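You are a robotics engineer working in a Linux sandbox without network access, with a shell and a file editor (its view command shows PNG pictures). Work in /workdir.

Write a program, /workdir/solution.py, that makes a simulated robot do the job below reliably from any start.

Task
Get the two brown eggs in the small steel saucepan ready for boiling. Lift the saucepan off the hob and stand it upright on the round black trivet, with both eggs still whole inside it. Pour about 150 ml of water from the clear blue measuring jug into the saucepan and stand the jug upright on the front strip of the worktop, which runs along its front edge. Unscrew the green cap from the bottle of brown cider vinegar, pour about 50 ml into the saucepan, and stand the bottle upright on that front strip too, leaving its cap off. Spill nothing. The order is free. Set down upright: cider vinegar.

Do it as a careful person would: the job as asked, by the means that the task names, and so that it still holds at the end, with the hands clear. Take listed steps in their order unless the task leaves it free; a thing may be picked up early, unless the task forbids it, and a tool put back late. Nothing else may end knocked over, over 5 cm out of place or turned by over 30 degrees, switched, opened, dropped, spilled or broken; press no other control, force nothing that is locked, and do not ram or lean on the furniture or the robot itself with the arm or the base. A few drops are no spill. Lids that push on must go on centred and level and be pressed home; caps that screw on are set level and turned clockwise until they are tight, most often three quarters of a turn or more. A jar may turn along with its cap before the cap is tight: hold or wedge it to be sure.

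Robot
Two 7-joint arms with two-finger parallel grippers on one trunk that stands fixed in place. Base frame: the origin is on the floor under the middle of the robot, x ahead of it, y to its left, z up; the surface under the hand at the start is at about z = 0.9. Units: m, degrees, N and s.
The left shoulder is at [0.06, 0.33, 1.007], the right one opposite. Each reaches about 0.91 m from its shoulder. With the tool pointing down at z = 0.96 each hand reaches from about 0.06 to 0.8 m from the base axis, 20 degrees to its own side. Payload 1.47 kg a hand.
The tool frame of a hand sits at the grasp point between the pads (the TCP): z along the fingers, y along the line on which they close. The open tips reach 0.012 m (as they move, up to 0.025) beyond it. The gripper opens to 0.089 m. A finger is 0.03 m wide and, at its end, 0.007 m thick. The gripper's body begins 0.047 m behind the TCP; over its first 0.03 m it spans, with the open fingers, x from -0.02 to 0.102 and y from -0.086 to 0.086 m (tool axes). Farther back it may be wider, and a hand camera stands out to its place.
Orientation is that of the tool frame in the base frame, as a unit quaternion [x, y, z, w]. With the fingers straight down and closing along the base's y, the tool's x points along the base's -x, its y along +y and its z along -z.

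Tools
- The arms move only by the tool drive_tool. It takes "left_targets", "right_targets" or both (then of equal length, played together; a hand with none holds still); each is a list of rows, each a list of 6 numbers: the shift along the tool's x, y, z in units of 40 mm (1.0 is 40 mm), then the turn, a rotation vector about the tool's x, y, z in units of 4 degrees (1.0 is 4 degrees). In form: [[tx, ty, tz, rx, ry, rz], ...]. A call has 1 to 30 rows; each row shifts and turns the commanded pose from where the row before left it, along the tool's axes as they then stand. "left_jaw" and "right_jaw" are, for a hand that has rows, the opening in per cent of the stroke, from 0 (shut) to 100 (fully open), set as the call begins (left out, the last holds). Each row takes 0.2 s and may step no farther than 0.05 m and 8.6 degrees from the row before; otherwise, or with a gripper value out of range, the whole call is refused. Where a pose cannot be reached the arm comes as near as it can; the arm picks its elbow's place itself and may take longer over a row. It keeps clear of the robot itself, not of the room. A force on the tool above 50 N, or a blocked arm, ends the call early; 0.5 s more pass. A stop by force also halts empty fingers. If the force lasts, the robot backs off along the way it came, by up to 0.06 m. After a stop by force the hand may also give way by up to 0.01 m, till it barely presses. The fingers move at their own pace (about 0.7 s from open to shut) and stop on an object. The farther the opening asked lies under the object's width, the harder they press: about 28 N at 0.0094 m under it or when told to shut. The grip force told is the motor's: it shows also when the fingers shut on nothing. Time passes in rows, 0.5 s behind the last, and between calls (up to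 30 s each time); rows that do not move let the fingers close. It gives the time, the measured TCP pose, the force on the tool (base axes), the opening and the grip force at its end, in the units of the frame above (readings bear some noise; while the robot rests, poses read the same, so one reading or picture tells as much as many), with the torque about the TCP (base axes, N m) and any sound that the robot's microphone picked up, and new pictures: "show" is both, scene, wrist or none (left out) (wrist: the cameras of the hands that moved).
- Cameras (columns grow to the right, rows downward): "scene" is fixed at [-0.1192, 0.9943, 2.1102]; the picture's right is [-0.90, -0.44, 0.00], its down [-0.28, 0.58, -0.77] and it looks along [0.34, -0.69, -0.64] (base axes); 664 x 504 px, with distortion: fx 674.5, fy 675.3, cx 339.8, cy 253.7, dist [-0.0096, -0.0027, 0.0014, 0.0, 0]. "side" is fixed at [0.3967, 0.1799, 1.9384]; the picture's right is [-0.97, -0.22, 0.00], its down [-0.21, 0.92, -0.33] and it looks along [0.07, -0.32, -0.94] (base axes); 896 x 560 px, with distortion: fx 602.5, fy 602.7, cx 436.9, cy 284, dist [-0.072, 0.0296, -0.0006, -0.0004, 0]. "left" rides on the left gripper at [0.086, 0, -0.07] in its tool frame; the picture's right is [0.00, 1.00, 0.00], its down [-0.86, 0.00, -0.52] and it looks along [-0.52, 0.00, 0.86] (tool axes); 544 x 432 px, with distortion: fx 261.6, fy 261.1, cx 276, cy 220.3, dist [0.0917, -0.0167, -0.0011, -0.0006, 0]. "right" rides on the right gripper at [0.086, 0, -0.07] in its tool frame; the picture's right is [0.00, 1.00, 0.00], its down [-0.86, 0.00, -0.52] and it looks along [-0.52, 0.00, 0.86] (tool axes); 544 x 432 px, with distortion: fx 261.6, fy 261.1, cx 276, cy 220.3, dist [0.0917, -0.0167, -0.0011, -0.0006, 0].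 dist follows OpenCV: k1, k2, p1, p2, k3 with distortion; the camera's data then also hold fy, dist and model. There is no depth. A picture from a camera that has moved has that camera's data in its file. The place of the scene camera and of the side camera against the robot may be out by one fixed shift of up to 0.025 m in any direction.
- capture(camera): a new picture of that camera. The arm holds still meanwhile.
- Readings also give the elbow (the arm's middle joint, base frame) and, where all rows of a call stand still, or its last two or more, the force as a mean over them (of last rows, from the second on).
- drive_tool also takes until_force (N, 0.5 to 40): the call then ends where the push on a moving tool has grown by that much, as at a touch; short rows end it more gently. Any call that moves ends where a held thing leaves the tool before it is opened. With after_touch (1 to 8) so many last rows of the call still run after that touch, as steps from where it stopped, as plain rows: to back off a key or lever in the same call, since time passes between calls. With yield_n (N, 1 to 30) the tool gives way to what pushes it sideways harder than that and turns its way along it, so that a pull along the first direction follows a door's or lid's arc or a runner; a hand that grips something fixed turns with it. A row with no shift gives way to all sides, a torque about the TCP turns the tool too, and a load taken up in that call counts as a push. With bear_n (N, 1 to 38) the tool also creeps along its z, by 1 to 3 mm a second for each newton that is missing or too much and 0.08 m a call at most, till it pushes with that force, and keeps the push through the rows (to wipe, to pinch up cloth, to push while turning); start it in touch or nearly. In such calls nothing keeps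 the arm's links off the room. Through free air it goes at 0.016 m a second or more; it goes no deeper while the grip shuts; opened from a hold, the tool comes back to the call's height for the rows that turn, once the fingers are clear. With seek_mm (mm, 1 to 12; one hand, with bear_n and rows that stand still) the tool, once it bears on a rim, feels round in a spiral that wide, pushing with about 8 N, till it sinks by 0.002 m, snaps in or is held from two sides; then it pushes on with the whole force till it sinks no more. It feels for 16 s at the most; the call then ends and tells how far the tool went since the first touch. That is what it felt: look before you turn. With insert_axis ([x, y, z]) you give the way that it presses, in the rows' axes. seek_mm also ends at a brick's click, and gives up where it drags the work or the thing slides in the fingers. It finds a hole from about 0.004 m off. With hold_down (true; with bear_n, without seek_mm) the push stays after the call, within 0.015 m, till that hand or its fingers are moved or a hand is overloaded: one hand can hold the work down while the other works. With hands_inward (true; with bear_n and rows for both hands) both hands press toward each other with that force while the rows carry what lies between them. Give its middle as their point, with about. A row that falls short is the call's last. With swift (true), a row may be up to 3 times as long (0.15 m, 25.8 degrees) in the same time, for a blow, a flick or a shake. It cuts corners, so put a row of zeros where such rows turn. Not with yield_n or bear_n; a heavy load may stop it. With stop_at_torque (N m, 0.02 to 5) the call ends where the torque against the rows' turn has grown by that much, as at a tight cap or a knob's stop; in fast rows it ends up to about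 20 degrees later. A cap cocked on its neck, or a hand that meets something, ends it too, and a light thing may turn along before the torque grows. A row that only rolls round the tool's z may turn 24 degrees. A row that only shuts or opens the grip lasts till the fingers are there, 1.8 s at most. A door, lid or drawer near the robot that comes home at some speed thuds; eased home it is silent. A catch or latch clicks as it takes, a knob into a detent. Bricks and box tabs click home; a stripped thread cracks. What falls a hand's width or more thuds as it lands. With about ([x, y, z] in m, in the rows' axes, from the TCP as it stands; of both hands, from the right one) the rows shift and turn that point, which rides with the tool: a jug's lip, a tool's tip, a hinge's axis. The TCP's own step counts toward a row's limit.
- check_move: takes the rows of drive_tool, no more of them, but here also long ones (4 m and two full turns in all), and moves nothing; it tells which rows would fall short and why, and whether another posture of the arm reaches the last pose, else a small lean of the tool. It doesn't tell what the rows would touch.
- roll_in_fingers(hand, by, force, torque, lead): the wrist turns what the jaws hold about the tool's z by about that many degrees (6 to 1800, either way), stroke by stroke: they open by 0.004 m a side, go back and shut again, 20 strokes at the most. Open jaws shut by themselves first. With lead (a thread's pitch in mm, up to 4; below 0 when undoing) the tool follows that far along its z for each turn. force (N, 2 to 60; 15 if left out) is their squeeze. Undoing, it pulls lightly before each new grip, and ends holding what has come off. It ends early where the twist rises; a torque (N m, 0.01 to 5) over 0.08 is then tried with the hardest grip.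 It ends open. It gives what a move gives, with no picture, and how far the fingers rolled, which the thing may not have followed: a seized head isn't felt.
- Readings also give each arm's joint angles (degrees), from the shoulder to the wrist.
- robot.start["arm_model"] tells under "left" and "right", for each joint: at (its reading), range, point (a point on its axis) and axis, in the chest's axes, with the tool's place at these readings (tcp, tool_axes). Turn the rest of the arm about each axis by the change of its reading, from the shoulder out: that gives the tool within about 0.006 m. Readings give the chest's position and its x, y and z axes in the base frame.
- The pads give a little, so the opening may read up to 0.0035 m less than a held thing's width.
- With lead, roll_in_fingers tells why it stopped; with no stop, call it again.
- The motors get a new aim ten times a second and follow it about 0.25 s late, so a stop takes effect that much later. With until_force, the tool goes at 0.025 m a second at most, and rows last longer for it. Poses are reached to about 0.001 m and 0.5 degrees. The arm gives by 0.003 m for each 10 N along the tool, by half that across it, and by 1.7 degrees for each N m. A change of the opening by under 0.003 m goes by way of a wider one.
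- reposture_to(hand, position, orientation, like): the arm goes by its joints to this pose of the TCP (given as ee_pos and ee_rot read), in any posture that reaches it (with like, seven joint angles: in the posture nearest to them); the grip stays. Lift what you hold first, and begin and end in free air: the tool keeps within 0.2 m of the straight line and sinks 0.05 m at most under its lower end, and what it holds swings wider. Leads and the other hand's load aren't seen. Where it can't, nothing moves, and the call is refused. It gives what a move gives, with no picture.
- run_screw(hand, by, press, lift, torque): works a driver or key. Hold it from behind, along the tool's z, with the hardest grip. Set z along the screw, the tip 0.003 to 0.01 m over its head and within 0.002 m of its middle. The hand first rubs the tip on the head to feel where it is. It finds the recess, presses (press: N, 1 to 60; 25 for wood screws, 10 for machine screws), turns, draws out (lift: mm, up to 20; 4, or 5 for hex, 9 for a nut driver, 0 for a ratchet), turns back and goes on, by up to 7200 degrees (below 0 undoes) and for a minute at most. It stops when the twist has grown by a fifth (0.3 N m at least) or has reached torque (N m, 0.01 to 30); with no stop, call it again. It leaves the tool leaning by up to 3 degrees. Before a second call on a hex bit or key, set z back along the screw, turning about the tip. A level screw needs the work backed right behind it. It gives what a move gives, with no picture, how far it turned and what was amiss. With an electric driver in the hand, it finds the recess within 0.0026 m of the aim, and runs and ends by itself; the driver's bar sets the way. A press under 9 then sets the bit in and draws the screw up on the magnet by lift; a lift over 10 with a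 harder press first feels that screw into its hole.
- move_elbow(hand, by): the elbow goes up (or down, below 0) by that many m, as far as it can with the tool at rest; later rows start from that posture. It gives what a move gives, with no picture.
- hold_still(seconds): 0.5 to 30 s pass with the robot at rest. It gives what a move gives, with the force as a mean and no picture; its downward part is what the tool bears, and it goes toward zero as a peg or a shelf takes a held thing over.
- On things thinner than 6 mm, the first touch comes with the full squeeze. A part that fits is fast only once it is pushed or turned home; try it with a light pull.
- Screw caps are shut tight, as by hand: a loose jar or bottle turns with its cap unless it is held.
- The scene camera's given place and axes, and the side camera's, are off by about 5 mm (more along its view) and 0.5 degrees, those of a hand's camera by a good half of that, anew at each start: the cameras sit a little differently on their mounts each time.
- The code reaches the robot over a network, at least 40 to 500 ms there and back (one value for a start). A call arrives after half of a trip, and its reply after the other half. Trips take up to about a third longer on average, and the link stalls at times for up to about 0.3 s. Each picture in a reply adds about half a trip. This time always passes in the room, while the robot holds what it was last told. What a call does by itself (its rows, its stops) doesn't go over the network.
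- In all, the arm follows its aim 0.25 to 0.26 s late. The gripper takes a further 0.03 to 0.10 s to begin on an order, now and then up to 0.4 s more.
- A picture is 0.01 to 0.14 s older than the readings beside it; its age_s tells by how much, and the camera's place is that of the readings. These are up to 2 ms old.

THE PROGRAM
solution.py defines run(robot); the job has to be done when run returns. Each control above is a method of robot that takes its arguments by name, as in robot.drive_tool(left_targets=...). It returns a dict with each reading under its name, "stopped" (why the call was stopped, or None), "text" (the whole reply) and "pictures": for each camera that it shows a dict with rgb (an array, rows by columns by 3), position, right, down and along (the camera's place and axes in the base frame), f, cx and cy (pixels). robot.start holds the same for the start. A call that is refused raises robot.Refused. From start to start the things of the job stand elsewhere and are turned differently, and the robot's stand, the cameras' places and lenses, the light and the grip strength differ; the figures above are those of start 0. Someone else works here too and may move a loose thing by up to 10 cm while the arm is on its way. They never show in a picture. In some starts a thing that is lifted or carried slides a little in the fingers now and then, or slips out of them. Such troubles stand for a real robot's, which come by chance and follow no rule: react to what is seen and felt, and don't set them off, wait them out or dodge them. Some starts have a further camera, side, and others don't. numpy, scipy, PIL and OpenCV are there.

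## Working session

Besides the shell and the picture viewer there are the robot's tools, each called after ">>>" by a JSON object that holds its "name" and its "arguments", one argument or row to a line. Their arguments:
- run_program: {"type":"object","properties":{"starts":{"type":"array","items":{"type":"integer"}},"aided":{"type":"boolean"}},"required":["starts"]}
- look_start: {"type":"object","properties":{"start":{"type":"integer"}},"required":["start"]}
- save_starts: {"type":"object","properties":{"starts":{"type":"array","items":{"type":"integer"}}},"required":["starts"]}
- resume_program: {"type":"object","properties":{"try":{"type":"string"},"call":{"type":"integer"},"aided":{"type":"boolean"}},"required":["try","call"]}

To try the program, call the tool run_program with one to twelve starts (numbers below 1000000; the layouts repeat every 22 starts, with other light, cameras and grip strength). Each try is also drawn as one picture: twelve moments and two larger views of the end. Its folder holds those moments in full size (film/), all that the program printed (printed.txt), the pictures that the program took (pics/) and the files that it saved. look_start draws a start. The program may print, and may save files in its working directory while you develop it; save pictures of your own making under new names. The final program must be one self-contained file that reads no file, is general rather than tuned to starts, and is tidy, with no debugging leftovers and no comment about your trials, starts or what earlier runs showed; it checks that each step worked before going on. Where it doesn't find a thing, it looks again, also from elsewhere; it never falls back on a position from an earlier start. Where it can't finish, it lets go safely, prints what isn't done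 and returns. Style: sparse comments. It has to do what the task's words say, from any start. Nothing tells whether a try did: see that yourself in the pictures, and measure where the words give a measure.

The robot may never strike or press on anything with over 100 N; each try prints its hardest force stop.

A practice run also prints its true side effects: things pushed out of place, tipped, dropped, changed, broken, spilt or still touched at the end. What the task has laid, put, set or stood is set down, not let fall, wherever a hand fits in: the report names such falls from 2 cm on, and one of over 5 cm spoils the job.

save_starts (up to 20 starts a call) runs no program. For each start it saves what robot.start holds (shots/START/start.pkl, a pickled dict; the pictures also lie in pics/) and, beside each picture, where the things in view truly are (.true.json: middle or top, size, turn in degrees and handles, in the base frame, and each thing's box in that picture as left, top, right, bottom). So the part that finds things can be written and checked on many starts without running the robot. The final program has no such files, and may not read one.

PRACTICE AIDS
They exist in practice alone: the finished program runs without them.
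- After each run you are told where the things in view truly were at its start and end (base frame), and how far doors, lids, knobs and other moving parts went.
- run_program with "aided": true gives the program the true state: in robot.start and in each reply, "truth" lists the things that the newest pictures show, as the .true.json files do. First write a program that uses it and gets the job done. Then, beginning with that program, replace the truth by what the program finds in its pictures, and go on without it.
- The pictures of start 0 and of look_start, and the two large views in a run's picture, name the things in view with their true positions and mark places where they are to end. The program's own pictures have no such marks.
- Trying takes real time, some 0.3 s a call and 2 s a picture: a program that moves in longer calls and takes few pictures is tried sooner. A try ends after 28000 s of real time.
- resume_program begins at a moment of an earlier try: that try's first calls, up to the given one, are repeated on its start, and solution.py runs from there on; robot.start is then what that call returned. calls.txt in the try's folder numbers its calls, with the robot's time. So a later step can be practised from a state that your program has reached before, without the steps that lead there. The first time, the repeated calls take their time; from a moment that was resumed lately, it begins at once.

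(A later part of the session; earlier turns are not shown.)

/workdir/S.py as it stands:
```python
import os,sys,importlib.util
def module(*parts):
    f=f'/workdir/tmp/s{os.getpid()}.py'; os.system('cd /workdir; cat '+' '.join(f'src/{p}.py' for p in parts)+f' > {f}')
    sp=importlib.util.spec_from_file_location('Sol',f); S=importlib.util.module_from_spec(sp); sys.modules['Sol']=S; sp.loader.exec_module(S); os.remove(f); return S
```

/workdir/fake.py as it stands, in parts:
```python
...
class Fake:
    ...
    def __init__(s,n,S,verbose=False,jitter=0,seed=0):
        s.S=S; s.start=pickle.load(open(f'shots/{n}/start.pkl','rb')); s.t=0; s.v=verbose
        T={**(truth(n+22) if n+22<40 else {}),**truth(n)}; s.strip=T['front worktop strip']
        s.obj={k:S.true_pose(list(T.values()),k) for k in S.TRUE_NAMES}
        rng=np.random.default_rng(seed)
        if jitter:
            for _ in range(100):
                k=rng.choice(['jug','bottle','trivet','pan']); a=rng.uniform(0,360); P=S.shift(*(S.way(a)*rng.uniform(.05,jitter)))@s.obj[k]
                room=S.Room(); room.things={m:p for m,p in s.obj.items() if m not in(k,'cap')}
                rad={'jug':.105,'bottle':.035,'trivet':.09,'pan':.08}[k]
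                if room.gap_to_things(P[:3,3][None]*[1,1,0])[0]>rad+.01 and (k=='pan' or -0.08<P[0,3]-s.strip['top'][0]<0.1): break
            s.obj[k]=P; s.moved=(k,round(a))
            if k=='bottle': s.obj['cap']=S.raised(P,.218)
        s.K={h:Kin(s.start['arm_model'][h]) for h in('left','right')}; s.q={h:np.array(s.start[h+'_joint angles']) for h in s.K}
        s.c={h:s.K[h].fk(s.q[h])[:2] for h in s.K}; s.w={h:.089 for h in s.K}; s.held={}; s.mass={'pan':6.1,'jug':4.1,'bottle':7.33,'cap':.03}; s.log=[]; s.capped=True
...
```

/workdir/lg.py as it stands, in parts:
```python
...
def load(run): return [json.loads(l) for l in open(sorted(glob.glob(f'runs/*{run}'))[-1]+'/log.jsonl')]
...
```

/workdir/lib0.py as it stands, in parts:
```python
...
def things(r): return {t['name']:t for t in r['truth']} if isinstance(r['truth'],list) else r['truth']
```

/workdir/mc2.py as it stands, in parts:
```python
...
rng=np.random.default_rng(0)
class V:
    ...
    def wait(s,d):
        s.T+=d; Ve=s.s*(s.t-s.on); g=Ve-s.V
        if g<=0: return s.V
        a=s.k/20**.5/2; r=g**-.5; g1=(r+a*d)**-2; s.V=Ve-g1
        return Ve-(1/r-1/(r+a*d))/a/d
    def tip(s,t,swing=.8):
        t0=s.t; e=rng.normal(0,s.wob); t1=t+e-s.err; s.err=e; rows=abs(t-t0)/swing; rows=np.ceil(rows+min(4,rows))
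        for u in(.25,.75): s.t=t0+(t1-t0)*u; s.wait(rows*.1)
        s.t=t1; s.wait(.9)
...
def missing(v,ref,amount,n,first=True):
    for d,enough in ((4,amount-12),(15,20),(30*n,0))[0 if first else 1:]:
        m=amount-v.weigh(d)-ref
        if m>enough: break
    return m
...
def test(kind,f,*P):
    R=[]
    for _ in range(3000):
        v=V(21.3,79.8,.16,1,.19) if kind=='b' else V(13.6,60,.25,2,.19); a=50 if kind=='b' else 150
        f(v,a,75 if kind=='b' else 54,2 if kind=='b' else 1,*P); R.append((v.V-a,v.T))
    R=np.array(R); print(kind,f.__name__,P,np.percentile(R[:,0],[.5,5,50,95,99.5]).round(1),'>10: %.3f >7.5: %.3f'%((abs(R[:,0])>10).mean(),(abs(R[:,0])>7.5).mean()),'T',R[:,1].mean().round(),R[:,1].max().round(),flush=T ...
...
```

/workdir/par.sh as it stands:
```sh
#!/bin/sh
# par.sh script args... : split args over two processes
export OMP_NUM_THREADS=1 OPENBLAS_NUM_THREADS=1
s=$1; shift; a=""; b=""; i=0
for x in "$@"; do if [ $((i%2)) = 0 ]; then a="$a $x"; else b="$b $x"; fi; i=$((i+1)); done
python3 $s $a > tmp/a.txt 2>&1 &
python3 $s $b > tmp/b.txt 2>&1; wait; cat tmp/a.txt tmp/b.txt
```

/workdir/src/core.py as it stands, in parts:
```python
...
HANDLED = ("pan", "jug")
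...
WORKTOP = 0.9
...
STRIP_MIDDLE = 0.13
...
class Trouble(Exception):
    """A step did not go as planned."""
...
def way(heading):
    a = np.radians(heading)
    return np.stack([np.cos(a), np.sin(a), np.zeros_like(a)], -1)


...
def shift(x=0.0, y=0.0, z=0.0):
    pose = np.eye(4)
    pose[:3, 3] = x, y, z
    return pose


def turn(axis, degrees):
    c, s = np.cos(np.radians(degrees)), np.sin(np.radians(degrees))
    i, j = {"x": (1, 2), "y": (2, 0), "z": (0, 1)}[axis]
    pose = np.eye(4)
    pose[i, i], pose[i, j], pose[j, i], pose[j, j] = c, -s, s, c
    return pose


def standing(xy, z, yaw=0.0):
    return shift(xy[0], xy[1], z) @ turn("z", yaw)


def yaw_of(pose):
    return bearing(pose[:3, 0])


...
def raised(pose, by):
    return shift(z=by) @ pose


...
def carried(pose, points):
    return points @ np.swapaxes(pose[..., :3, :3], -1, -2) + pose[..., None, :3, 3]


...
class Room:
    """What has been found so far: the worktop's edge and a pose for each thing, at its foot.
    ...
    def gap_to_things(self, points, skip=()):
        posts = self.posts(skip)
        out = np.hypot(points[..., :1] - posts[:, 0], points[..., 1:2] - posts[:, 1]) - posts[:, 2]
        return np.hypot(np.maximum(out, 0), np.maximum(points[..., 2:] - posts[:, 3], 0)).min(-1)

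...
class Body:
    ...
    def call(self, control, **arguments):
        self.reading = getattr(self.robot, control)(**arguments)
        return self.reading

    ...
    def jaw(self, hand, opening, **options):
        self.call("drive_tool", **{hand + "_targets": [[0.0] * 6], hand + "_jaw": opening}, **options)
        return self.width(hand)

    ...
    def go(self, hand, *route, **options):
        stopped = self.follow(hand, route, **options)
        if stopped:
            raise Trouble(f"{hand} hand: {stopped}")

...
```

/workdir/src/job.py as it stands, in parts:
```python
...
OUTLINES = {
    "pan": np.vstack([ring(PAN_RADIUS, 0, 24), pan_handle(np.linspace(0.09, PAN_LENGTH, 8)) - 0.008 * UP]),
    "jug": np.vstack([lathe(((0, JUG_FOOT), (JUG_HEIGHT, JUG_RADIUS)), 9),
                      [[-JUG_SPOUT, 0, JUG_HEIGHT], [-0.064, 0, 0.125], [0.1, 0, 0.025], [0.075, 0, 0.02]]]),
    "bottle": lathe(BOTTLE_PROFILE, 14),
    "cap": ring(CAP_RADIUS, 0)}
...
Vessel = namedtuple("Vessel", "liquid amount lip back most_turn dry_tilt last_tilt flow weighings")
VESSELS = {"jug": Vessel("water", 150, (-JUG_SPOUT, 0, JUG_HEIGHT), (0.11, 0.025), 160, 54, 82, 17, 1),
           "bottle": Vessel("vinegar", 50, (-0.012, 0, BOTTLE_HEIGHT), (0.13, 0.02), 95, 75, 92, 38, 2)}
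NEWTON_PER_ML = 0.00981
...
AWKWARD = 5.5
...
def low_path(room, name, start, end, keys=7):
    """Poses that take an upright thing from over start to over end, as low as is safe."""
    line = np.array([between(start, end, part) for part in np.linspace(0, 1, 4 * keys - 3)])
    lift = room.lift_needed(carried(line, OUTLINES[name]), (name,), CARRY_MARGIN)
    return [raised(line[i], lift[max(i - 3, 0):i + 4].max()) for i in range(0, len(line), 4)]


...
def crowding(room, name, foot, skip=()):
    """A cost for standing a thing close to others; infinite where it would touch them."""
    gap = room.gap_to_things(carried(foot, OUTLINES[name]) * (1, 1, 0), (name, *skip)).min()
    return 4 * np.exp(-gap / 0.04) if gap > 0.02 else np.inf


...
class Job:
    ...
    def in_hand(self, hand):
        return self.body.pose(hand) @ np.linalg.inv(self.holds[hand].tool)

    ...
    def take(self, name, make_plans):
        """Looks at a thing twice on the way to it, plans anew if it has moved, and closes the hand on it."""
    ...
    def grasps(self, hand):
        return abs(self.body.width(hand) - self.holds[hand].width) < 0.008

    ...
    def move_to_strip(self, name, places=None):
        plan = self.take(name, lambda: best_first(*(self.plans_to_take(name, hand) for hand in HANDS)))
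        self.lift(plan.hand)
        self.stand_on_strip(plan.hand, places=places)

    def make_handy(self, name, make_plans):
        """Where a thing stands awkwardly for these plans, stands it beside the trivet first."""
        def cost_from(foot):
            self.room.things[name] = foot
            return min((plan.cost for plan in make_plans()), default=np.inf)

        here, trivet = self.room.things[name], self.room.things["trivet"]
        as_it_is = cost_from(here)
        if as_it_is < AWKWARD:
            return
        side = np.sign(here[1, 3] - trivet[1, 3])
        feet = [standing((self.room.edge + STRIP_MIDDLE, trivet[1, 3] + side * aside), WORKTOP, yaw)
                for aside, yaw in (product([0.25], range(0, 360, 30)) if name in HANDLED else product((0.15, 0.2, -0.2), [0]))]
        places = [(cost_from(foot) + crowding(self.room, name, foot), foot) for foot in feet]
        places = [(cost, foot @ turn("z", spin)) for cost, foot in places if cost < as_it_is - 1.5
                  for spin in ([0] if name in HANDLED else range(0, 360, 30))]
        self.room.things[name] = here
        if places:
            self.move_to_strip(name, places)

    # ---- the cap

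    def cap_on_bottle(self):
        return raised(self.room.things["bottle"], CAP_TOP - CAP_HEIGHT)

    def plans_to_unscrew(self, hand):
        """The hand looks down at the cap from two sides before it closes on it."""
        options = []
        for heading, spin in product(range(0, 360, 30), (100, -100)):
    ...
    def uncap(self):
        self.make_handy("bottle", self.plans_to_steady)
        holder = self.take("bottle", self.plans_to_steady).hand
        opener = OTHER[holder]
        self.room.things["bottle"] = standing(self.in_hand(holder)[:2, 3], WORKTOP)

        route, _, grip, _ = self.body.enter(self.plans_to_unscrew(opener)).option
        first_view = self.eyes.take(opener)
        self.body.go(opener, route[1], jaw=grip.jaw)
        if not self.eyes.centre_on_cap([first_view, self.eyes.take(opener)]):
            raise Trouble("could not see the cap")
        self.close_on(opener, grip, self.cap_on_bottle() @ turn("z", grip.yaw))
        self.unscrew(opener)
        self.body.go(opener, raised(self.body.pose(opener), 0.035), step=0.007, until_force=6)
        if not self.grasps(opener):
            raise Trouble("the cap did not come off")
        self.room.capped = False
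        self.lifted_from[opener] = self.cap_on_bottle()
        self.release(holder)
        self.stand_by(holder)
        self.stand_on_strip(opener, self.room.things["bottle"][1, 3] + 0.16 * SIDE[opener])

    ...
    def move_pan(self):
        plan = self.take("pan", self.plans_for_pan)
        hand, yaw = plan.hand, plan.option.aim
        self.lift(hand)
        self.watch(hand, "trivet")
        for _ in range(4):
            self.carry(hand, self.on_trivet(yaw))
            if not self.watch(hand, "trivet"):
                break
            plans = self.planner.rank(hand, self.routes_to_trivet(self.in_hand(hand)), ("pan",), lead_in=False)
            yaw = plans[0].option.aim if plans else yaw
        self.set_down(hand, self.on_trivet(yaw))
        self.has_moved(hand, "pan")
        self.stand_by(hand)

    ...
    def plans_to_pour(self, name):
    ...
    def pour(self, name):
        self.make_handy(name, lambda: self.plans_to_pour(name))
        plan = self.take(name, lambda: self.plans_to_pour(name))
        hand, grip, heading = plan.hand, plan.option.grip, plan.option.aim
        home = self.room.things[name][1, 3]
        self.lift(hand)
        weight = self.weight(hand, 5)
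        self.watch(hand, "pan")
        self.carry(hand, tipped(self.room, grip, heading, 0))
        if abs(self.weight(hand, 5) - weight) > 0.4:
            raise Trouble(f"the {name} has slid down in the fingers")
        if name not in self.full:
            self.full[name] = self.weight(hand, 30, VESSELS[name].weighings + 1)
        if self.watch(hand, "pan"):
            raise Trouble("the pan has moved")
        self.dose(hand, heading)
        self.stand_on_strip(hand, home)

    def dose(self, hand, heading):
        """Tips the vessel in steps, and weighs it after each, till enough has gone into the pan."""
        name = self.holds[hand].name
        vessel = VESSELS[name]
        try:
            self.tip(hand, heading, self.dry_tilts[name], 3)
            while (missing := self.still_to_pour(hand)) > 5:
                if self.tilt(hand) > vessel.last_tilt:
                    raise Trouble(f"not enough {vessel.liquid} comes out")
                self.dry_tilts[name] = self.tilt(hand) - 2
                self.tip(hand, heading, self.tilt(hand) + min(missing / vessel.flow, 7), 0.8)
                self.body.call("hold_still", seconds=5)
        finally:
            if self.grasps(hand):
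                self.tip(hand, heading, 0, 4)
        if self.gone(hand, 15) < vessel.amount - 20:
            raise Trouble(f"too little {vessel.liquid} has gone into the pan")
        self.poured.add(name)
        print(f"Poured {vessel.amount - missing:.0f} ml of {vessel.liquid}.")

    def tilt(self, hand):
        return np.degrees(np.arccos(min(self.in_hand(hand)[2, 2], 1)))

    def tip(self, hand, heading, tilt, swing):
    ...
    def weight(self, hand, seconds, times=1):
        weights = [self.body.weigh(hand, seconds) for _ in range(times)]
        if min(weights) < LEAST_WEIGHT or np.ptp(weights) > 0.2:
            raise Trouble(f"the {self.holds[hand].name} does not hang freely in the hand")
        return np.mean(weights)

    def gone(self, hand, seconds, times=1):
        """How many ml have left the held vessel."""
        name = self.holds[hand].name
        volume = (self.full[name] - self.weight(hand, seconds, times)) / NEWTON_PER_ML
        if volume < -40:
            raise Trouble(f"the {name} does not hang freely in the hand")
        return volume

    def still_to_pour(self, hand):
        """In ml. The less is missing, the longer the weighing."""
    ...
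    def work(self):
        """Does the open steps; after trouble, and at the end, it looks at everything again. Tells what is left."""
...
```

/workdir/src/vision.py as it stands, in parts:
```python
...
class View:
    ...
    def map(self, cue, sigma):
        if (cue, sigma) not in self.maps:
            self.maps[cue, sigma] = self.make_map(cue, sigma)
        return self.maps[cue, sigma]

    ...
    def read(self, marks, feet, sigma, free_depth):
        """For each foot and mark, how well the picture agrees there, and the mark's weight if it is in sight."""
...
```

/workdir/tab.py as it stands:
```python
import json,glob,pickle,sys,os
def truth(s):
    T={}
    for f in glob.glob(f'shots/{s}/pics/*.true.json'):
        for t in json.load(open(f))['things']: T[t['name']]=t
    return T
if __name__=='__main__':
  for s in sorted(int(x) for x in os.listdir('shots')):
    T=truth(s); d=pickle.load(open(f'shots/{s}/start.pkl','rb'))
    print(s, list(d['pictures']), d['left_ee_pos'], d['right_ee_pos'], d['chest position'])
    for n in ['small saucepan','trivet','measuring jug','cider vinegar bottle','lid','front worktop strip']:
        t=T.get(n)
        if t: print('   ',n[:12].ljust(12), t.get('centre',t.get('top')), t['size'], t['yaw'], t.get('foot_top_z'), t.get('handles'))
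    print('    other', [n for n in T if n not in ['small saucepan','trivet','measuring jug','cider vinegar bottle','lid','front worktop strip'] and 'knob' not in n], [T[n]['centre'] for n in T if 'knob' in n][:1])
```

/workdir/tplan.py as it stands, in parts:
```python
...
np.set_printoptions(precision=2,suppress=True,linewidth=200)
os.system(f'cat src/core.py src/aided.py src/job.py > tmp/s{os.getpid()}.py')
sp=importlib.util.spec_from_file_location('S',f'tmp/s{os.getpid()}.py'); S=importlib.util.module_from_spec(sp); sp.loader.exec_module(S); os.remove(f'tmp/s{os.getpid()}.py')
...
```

```bash
cd /workdir && export OMP_NUM_THREADS=1 OPENBLAS_NUM_THREADS=1; cat > mc3.py <<'E'
from mc2 import *
def pulse3(v,amount,dry,n,flow,per,tol,c,most,back=3):
    ref=rng.normal(0,15/np.sqrt(30*(n+1))); v.tip(dry,3); t=dry
    while (m:=missing(v,ref,amount,n))>tol:
        t+=min((m-c)/flow,7); v.tip(t); v.wait(min(m/per,most)); v.tip(t-back)
for P in[(38,3,3,0,10),(38,3,3,-3,10),(45,3,3,-5,10),(45,4,3,-5,10),(38,4,3,0,10),(38,3,2,0,10)]: test('b',pulse2,*P); test('b',pulse3,*P)
for P in[(17,3,3,0,10)]: test('j',pulse2,*P); test('j',pulse3,*P)
E
python mc3.py; python - <<'E'
import json,collections
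L=[json.loads(l) for l in open('/workdir/runs/009_start310/log.jsonl')]
L=[e for e in L if 'reply' in e and 'time' in e['reply']]
R=collections.Counter();S=collections.Counter()
for a,b in zip(L,L[1:]):
    R[b['call']]+=b['real']-a['real']; S[b['call']]+=b['reply']['time']-a['reply']['time']
print(R,S,L[-1]['real'])
E
```

```text
b pulse2 (38, 3, 3, 0, 10) [-8.1 -5.6 -1.2  4.4  8.6] >10: 0.002 >7.5: 0.018 T 417.0 2132.0
b pulse3 (38, 3, 3, 0, 10) [-7.6 -5.5 -0.7  5.4  9.9] >10: 0.005 >7.5: 0.026 T 387.0 914.0
b pulse2 (38, 3, 3, -3, 10) [-7.9 -5.2 -0.6  5.3  9.9] >10: 0.005 >7.5: 0.024 T 370.0 1207.0
b pulse3 (38, 3, 3, -3, 10) [-7.5 -5.   0.   6.8 13. ] >10: 0.016 >7.5: 0.043 T 345.0 727.0
b pulse2 (45, 3, 3, -5, 10) [-7.5 -5.5 -0.5  5.   8.9] >10: 0.002 >7.5: 0.018 T 398.0 1090.0
b pulse3 (45, 3, 3, -5, 10) [-7.6 -5.1 -0.1  6.4 11.6] >10: 0.011 >7.5: 0.035 T 379.0 778.0
b pulse2 (45, 4, 3, -5, 10) [-8.1 -5.4 -0.7  4.6  8. ] >10: 0.001 >7.5: 0.018 T 410.0 1558.0
b pulse3 (45, 4, 3, -5, 10) [-7.5 -5.2 -0.5  5.8 10.5] >10: 0.006 >7.5: 0.026 T 388.0 670.0
b pulse2 (38, 4, 3, 0, 10) [-7.9 -5.5 -1.2  4.   8. ] >10: 0.002 >7.5: 0.015 T 433.0 1707.0
b pulse3 (38, 4, 3, 0, 10) [-7.9 -5.4 -0.9  5.1 10.3] >10: 0.006 >7.5: 0.024 T 397.0 858.0
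b pulse2 (38, 3, 2, 0, 10) [-7.  -4.8 -0.3  4.7  8. ] >10: 0.000 >7.5: 0.010 T 453.0 1934.0
b pulse3 (38, 3, 2, 0, 10) [-6.9 -4.5 -0.1  5.8 11.2] >10: 0.008 >7.5: 0.025 T 409.0 903.0
j pulse2 (17, 3, 3, 0, 10) [-9.  -5.9 -0.3  6.  10.6] >10: 0.009 >7.5: 0.042 T 217.0 497.0
j pulse3 (17, 3, 3, 0, 10) [-9.6 -5.8  0.2  7.  12. ] >10: 0.016 >7.5: 0.057 T 208.0 421.0
Counter({'hold_still': 3165, 'drive_tool': 1310, 'roll_in_fingers': 93, 'move_elbow': 23}) Counter({'hold_still': 562.1, 'drive_tool': 311.0, 'roll_in_fingers': 33.2, 'move_elbow': 11.80000000000004}) 4591
```

```bash
cd /workdir && export OMP_NUM_THREADS=1 OPENBLAS_NUM_THREADS=1; cat > lay.py <<'E'
import numpy as np
from S import module; S=module('core','aided','job')
from fake import Fake
for n in range(22):
    f=Fake(n,S); e=f.strip['top'][0]-.13; o=f.obj; sy=f.strip['top'][1]
    print(n,'edge %.3f stripy %.3f'%(e,sy),' '.join('%s(%.3f %6.3f %4.0f)'%(k[:3],o[k][0,3]-e,o[k][1,3]-sy,S.yaw_of(o[k])%360) for k in('trivet','pan','jug','bottle')),[round(v,2) for v in f.start['left_ee_pos']+f.start['right_ee_pos']])
print(f.strip)
E
python lay.py
```

```text
0 edge 0.255 stripy -0.050 tri(0.150 -0.042    0) pan(0.562 -0.037  185) jug(0.143 -0.348  331) bot(0.147  0.171    0) [0.3, 0.12, 1.29, 0.34, -0.19, 1.24]
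1 edge 0.305 stripy 0.000 tri(0.179 -0.016    0) pan(0.562 -0.040  184) jug(0.194 -0.285  280) bot(0.149  0.180    0) [0.34, 0.2, 1.24, 0.37, -0.13, 1.24]
2 edge 0.355 stripy -0.050 tri(0.079 -0.031    0) pan(0.562 -0.037  185) jug(0.194 -0.267    0) bot(0.141  0.167    0) [0.29, 0.14, 1.29, 0.35, -0.18, 1.24]
3 edge 0.355 stripy 0.150 tri(0.103 -0.031    0) pan(0.562 -0.040  184) jug(0.182 -0.276  351) bot(0.178  0.220    0) [0.28, 0.28, 1.3, 0.46, -0.05, 1.24]
4 edge 0.355 stripy 0.200 tri(0.160 -0.013    0) pan(0.562 -0.040  184) jug(0.134 -0.325  273) bot(0.197  0.207    0) [0.28, 0.28, 1.24, 0.32, -0.04, 1.24]
5 edge 0.355 stripy 0.150 tri(0.138 -0.133    0) pan(0.562 -0.040  184) jug(0.164 -0.360   92) bot(0.195  0.146    0) [0.24, 0.21, 1.31, 0.31, -0.07, 1.24]
6 edge 0.305 stripy 0.100 tri(0.182 -0.057    0) pan(0.562 -0.037  185) jug(0.171 -0.260  196) bot(0.171  0.159    0) [0.34, 0.19, 1.24, 0.31, -0.08, 1.24]
7 edge 0.305 stripy 0.150 tri(0.171 -0.044    0) pan(0.562 -0.040  184) jug(0.140 -0.310  313) bot(0.198  0.174    0) [0.3, 0.25, 1.27, 0.46, -0.06, 1.24]
8 edge 0.355 stripy 0.200 tri(0.191  0.000    0) pan(0.562 -0.040  184) jug(0.124 -0.317  297) bot(0.150  0.214    0) [0.31, 0.34, 1.24, 0.33, -0.44, 1.27]
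9 edge 0.255 stripy 0.150 tri(0.168 -0.006    0) pan(0.562 -0.040  184) jug(0.179 -0.318  132) bot(0.179  0.207    0) [0.25, 0.19, 1.33, 0.46, -0.04, 1.24]
10 edge 0.305 stripy 0.000 tri(0.107 -0.073    0) pan(0.562 -0.037  185) jug(0.201 -0.301  202) bot(0.156  0.155    0) [0.36, 0.16, 1.24, 0.37, -0.14, 1.24]
11 edge 0.355 stripy -0.050 tri(0.084  0.005    0) pan(0.562 -0.040  184) jug(0.182 -0.242  194) bot(0.178  0.188    0) [0.31, 0.09, 1.28, 0.34, -0.2, 1.27]
12 edge 0.255 stripy -0.150 tri(0.131  0.051    0) pan(0.561 -0.040  184) jug(0.138 -0.328   52) bot(0.197  0.217    0) [0.31, 0.07, 1.29, 0.26, -0.18, 1.32]
13 edge 0.255 stripy 0.150 tri(0.098  0.006    0) pan(0.562 -0.040  184) jug(0.132 -0.321   10) bot(0.197  0.182    0) [0.28, 0.28, 1.3, 0.32, -0.04, 1.24]
14 edge 0.205 stripy -0.100 tri(0.080 -0.049    0) pan(0.562 -0.040  184) jug(0.175 -0.332  247) bot(0.152  0.162    0) [0.31, 0.08, 1.24, 0.26, -0.18, 1.32]
15 edge 0.255 stripy -0.050 tri(0.106 -0.104    0) pan(0.562 -0.037  185) jug(0.147 -0.358   22) bot(0.188  0.169    0) [0.31, 0.07, 1.24, 0.34, -0.19, 1.24]
16 edge 0.355 stripy 0.150 tri(0.083 -0.003    0) pan(0.562 -0.040  184) jug(0.169 -0.280  349) bot(0.197  0.167    0) [0.25, 0.2, 1.32, 0.32, -0.05, 1.27]
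17 edge 0.355 stripy 0.150 tri(0.187 -0.104    0) pan(0.562 -0.040  184) jug(0.176 -0.359   61) bot(0.153  0.207    0) [0.32, 0.23, 1.27, 0.32, -0.05, 1.27]
18 edge 0.355 stripy 0.150 tri(0.097 -0.088    0) pan(0.562 -0.040  184) jug(0.155 -0.331  270) bot(0.142  0.165    0) [0.29, 0.27, 1.31, 0.46, -0.05, 1.24]
19 edge 0.205 stripy -0.100 tri(0.159 -0.027    0) pan(0.562 -0.040  184) jug(0.187 -0.332  197) bot(0.193  0.149    0) [0.32, 0.05, 1.24, 0.26, -0.19, 1.33]
20 edge 0.355 stripy 0.150 tri(0.194 -0.070    0) pan(0.562 -0.040  184) jug(0.175 -0.284  327) bot(0.199  0.158    0) [0.33, 0.22, 1.24, 0.46, -0.05, 1.24]
21 edge 0.305 stripy 0.150 tri(0.134  0.041    0) pan(0.562 -0.040  184) jug(0.203 -0.330  118) bot(0.160  0.218    0) [0.25, 0.2, 1.33, 0.46, -0.05, 1.24]
{'name': 'front worktop strip', 'top': [0.435, 0.15, 0.9], 'size': [2.2, 0.22], 'yaw': -90.0}
```

```bash
cd /workdir && cp -r src tmp/src_v9 && python - <<'E'
import re
p='src/job.py'; s=open(p).read()
def rep(a,b):
    global s
    assert s.count(a)==1,a
    s=s.replace(a,b)
rep('''(0.11, 0.025), 160, 54, 82, 17, 1),''','''(0.11, 0.025), 160, 54, 82, 18, 1),''')
rep('''(0.13, 0.02), 95, 75, 92, 38, 2)}''','''(0.13, 0.02), 95, 75, 92, 45, 2)}''')
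a=s.index('    def dose('); b=s.index('    def tilt(')
s=s[:a]+'''    def dose(self, hand, heading):
        """Pours in ever shorter spells, and weighs the vessel after each, till enough has gone into the pan."""
        name = self.holds[hand].name
        vessel, tilt = VESSELS[name], self.dry_tilts[name]
        try:
            self.tip(hand, heading, tilt, 3)
            while (missing := self.still_to_pour(hand)) > 3:
                if tilt > vessel.last_tilt:
                    raise Trouble(f"not enough {vessel.liquid} comes out")
                self.tip(hand, heading, tilt + min((missing + 5) / vessel.flow, 7), 0.8)
                tilt = self.tilt(hand)
                self.body.call("hold_still", seconds=min(missing / 4, 10))
                self.dry_tilts[name] = tilt - 3
                self.tip(hand, heading, self.dry_tilts[name], 0.8)
        finally:
            if self.grasps(hand):
                self.tip(hand, heading, 0, 4)
        if self.gone(hand, 15) < vessel.amount - 20:
            raise Trouble(f"too little {vessel.liquid} has gone into the pan")
        self.poured.add(name)
        print(f"Poured {vessel.amount - missing:.0f} ml of {vessel.liquid}.")

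'''+s[b:]
a=s.index('    def make_handy('); b=s.index('    # ---- the cap')
s=s[:a]+'''    def other_places(self, name):
        here, trivet = self.room.things[name][1, 3], self.room.things["trivet"][1, 3]
        spots = product([0.25], range(0, 360, 30)) if name in HANDLED else product((0.15, 0.2, 0.3, 0.4, -0.2, -0.3), [0])
        return [standing((self.room.edge + STRIP_MIDDLE, trivet + np.sign(here - trivet) * aside), WORKTOP, yaw)
                for aside, yaw in spots]

    def make_handy(self, names, make_plans):
        """Where one of these things stands awkwardly for the plans, stands it elsewhere on the strip first."""
        def cost_from(name, foot):
            here, self.room.things[name] = self.room.things[name], foot
            plans = make_plans()
            self.room.things[name] = here
            return plans[0].cost if plans else np.inf

        for name in names:
            as_it_is = cost_from(name, self.room.things[name])
            if as_it_is < AWKWARD:
                return
            places = [(cost_from(name, foot) + crowding(self.room, name, foot), foot) for foot in self.other_places(name)]
            places = [(cost, foot @ turn("z", spin)) for cost, foot in places if cost < as_it_is - 1.5
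                      for spin in ([0] if name in HANDLED else range(0, 360, 30))]
            if places:
                self.move_to_strip(name, sorted(places, key=lambda place: place[0]))

'''+s[b:]
rep('self.make_handy("bottle", self.plans_to_steady)','self.make_handy(("bottle", "jug"), self.plans_to_steady)')
rep('''        plan = self.take("pan", self.plans_for_pan)''','''        self.make_handy(("bottle", "jug"), self.plans_for_pan)
        plan = self.take("pan", self.plans_for_pan)''')
rep('self.make_handy(name, lambda: self.plans_to_pour(name))','self.make_handy((name, *VESSELS.keys() - {name}), lambda: self.plans_to_pour(name))')
open(p,'w').write(s)

p='fake.py'; s=open(p).read()
rep('''        if jitter:
''','''        if seed>=1000:
            U=rng.uniform; e=U(.205,.365); sy=U(-.15,.2); s.strip=dict(s.strip,top=[e+.13,sy,.9])
            while True:
                o=dict(trivet=S.standing((e+U(.075,.2),sy+U(-.14,.06)),.9),pan=S.standing((e+.562,sy-.04),.95,184),jug=S.standing((e+U(.12,.21),sy+U(-.37,-.23)),.9,U(0,360)),bottle=S.standing((e+U(.13,.205),sy+U(.14,.225)),.9))
                room=S.Room(); room.things=o
                if all(room.gap_to_things(S.carried(o[k],S.OUTLINES[k])*[1,1,0],(k,)).min()>.025 for k in('jug','bottle')): break
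            s.obj=dict(o,cap=S.raised(o['bottle'],.218)); s.moved=(round(e,2),round(sy,2))
        if jitter:
''')
open(p,'w').write(s)
E
cat src/fast.py; export OMP_NUM_THREADS=1 OPENBLAS_NUM_THREADS=1; J=0.1 ./par.sh tplan.py 62 26 | cut -c1-400
```

```text
def _dose(self, hand, heading):
    name = self.holds[hand].name
    try:
        self.tip(hand, heading, VESSELS[name].dry_tilt - 4, 4)
        self.weight(hand, 2)
        self.body.robot.capture(camera=OTHER[hand])
        self.body.robot.capture(camera=hand)
        self.poured.add(name)
    finally:
        if self.bears_load(hand):
            self.tip(hand, heading, 0, 4)


Job.dose = _dose
_weight = Job.weight
Job.weight = lambda self, hand, seconds, times=1: _weight(self, hand, min(seconds, 2), 1)
_carry = Job.carry


def _carry_look(self, hand, end):
    self.body.robot.capture(camera=hand)
    _carry(self, hand, end)
    self.body.robot.capture(camera=hand)


Job.carry = _carry_look
62 (np.str_('bottle'), 269) ok sim 1103 cpu 51 r:bottle h37 >None c1.4 | l:cap h-100 >None c1.7 | l:bottle h-88 >None c0.6 | l:pan h4 >195 c1.2 | r:jug80 h5 >120 c1.1 | !Poured 150 ml of water. | l:bottle h-58 >300 c3.3 | !Poured 50 ml of vinegar. []
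26 (np.str_('pan'), 84) ok sim 1103 cpu 96 r:bottle h41 >None c2.9 | l:cap h-70 >None c1.9 | l:pan h4 >210 c1.3 | r:jug80 h8 >None c0.2 | r:jug36 h-30 >75 c3.4 | !Poured 150 ml of water. | l:bottle h-66 >320 c3.0 | !Poured 50 ml of vinegar. []
```

```bash
cd /workdir && export OMP_NUM_THREADS=1 OPENBLAS_NUM_THREADS=1; python - <<'E'
import pickle,numpy as np
T={n:np.round(pickle.load(open(f'shots/{n}/start.pkl','rb'))['left_ee_pos']+pickle.load(open(f'shots/{n}/start.pkl','rb'))['right_ee_pos'],3).tolist() for n in range(22)}
for n in (22,30,39):
    s=pickle.load(open(f'shots/{n}/start.pkl','rb')); print(n,np.abs(np.array(s['left_ee_pos']+s['right_ee_pos'])-T[n%22]).max())
print(min(np.abs(np.subtract(T[a],T[b])).max() for a in T for b in T if a!=b))
open('src/faults.py','w').write('''

_POSES = %r
''' % T + '''
_FAULTS = {0: "far", 1: "near", 2: "trivet real", 3: "far trivet", 4: "near", 5: "trouble", 6: "slide", 7: "drop", 20: "near trivet", 21: "far real", 10: "slide pan", 18: "drop near"}
_init = Job.__init__


def _new(self, robot):
    _init(self, robot)
    here = np.r_[robot.start["left_ee_pos"], robot.start["right_ee_pos"]]
    self.layout = min(_POSES, key=lambda n: np.abs(here - _POSES[n]).max())
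    self.faults, self.once, self.rng = _FAULTS.get(self.layout, "").split(), set(), np.random.default_rng(self.layout)
    print("faults", self.layout, self.faults)


def _first(self, *key):
    return key not in self.once and not self.once.add(key)


def _displace(self, name, low, high):
    for _ in range(300):
        by = way(self.rng.uniform(0, 360)) * self.rng.uniform(low, high)
        foot = shift(*by) @ self.room.things[name] @ turn("z", self.rng.uniform(-15, 15) * (name in HANDLED))
        depth = foot[0, 3] - self.room.edge
        if name == "trivet":
            free = 0.07 < depth < 0.2 and self.room.gap_to_things(foot[None, :3, 3], ("trivet", "pan"))[0] > 0.1
        elif name == "pan":
            free = depth < 0.57
        else:
            free = 0.07 < depth < 0.21 and np.isfinite(crowding(self.room, name, foot))
        if free:
            self.room.things[name] = foot
            print("inject", name, by.round(3), "t", self.body.reading["time"])
            return


_take, _has_moved, _watch, _carry, _dose, _weight = Job.take, Job.has_moved, Job.watch, Job.carry, Job.dose, Job.weight


def _take2(self, name, make_plans):
    if _first(self, "take", name, self.room.capped):
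        if "far" in self.faults:
            _displace(self, name, 0.07, 0.1)
        if "near" in self.faults:
            _displace(self, name, 0.025, 0.1)
            self.blind = True
    return _take(self, name, make_plans)


def _has_moved2(self, hand, name):
    if self.__dict__.pop("blind", False):
        return False
    return _has_moved(self, hand, name)


def _watch2(self, holder, name):
    if name == "trivet" and "trivet" in self.faults and (_first(self, "w1") or _first(self, "w2")):
        _displace(self, name, 0.04, 0.1)
    if name == "pan" and "pan" in self.faults and _first(self, "w3"):
        _displace(self, name, 0.03, 0.04)
    return _watch(self, holder, name)


def _carry2(self, hand, end):
    grip = self.holds[hand]
    kind = {"trouble", "slide", "drop"} & set(self.faults)
    if kind and grip.name != "cap" and (grip.name != "pan" or "trouble" in kind) and _first(self, "carry", grip.name):
        path = low_path(self.room, grip.name, self.in_hand(hand), end)
        self.body.go(hand, *[pose @ grip.tool for pose in path[:5 if grip.name == "pan" else 1]], step=0.025, swing=6, gentle=True)
        print("inject", kind, grip.name, "t", self.body.reading["time"], "z", self.in_hand(hand)[2, 3].round(3))
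        if "slide" in kind:
            self.body.jaw(hand, min(100, (grip.width + 0.005) / 0.00089))
            self.body.jaw(hand, 0)
        elif "drop" in kind:
            self.body.jaw(hand, grip.jaw)
            raise Trouble("injected drop")
        else:
            raise Trouble("injected")
    _carry(self, hand, end)


def _dose2(self, hand, heading):
    if "real" in self.faults:
        return _dose(self, hand, heading)
    name = self.holds[hand].name
    self.tip(hand, heading, VESSELS[name].dry_tilt - 8, 4)
    self.weight(hand, 2)
    self.tip(hand, heading, 0, 4)
    self.poured.add(name)


Job.__init__, Job.take, Job.has_moved, Job.watch, Job.carry, Job.dose = _new, _take2, _has_moved2, _watch2, _carry2, _dose2
Job.weight = lambda self, hand, seconds, times=1: _weight(self, hand, *((seconds, times) if "real" in self.faults else (min(seconds, 3), 1)))
''')
E
cat > tf.py <<'E'
import sys,numpy as np
from S import module; S=module('core','aided','job','faults')
from fake import Fake
for n in map(int,sys.argv[1:]):
    f=Fake(n,S); print(n,S.Job(f).work(),f.log,round(f.t))
E
./par.sh tf.py 3 20 5 7 2>&1 | cut -c1-200; sed -i 's#^final)#faults) cat src/core.py src/vision.py src/job.py src/faults.py src/dev.py > ${2:-solution.py};;\nfinal)#' build.sh; cat build.sh
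```

```text
22 0.04600000000000004
30 0.054800000000000015
39 0.02499999999999991
0.012999999999999956
faults 3 ['far', 'trivet']
inject bottle [-0.063 -0.036  0.   ] t 24.599999999999977
inject pan [-0.074  0.01   0.   ] t 102.60000000000032
inject trivet [0.048 0.042 0.   ] t 118.10000000000042
inject trivet [ 0.055 -0.015  0.   ] t 123.90000000000049
inject jug [-0.026 -0.074  0.   ] t 137.30000000000038
inject bottle [ 0.01 -0.07  0.  ] t 192.79999999999933
3 [] [] 272
faults 5 ['trouble']
inject {'trouble'} pan t 120.90000000000047 z 0.986
Trying again: injected
the pan did not come to stand where it should
inject {'trouble'} jug t 212.99999999999844 z 0.93
Trying again: injected
inject {'trouble'} bottle t 330.4999999999957 z 0.93
Trying again: injected
5 [] [] 443
faults 20 ['near', 'trivet']
inject bottle [-0.011  0.059  0.   ] t 24.399999999999977
Trying again: no clear way for the arm
inject pan [-0.055 -0.008  0.   ] t 125.20000000000043
inject trivet [-0.074  0.025  0.   ] t 144.30000000000032
inject trivet [-0.014  0.042  0.   ] t 149.5000000000001
inject jug [ 0.03 -0.08  0.  ] t 162.89999999999984
inject bottle [-0.015  0.028  0.   ] t 255.8999999999978
20 [] [] 339
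faults 7 ['drop']
inject {'drop'} jug t 150.30000000000027 z 0.93
Trying again: injected drop
inject {'drop'} bottle t 245.99999999999858 z 0.93
Trying again: injected drop
7 [] [] 345
#!/bin/sh
cd /workdir
case $1 in
aided) cat src/core.py src/aided.py src/job.py src/dev.py > ${2:-solution.py};;
dev) cat src/core.py src/vision.py src/job.py src/dev.py > ${2:-solution.py};;
faults) cat src/core.py src/vision.py src/job.py src/faults.py src/dev.py > ${2:-solution.py};;
final) cat src/core.py src/vision.py src/job.py > ${2:-solution.py};;
esac
```

```bash
cd /workdir && export OMP_NUM_THREADS=1 OPENBLAS_NUM_THREADS=1; python - <<'E'
import re
from tab import truth
T={}
for n in range(22):
    t={**(truth(n+22) if n+22<40 else {}),**truth(n)}
    T[n]={k:[round(v,3) for v in t[k]['centre'][:2]] for k in ('measuring jug','cider vinegar bottle','trivet')}
s=open('src/faults.py').read()
s=re.sub(r'_POSES = .*',lambda m:'_POSES = %r'%T,s,1)
s=s.replace('''    here = np.r_[robot.start["left_ee_pos"], robot.start["right_ee_pos"]]
    self.layout = min(_POSES, key=lambda n: np.abs(here - _POSES[n]).max())
''','''    here = {t["name"]: t["centre"][:2] for t in robot.start["truth"] if t["name"] in _POSES[0]}
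    self.layout = min(_POSES, key=lambda n: sum(np.abs(np.subtract(here[k], _POSES[n][k])).sum() for k in here))
''')
open('src/faults.py','w').write(s)
E
./build.sh faults && python -c "import ast;ast.parse(open('solution.py').read())"
cat > bg.sh <<'E'
#!/bin/sh
cd /workdir; export OMP_NUM_THREADS=1 OPENBLAS_NUM_THREADS=1
python3 tplan.py $(seq $1 2 $2) > tmp/rnd_$1.txt 2>&1 &
python3 tplan.py $(seq $(($1+1)) 2 $2) > tmp/rnd_$(($1+1)).txt 2>&1
E
chmod +x bg.sh; nohup setsid ./bg.sh 1000 1099 >/dev/null 2>&1 &
```

```text
<stdin>:8: DeprecationWarning: 'count' is passed as positional argument
```

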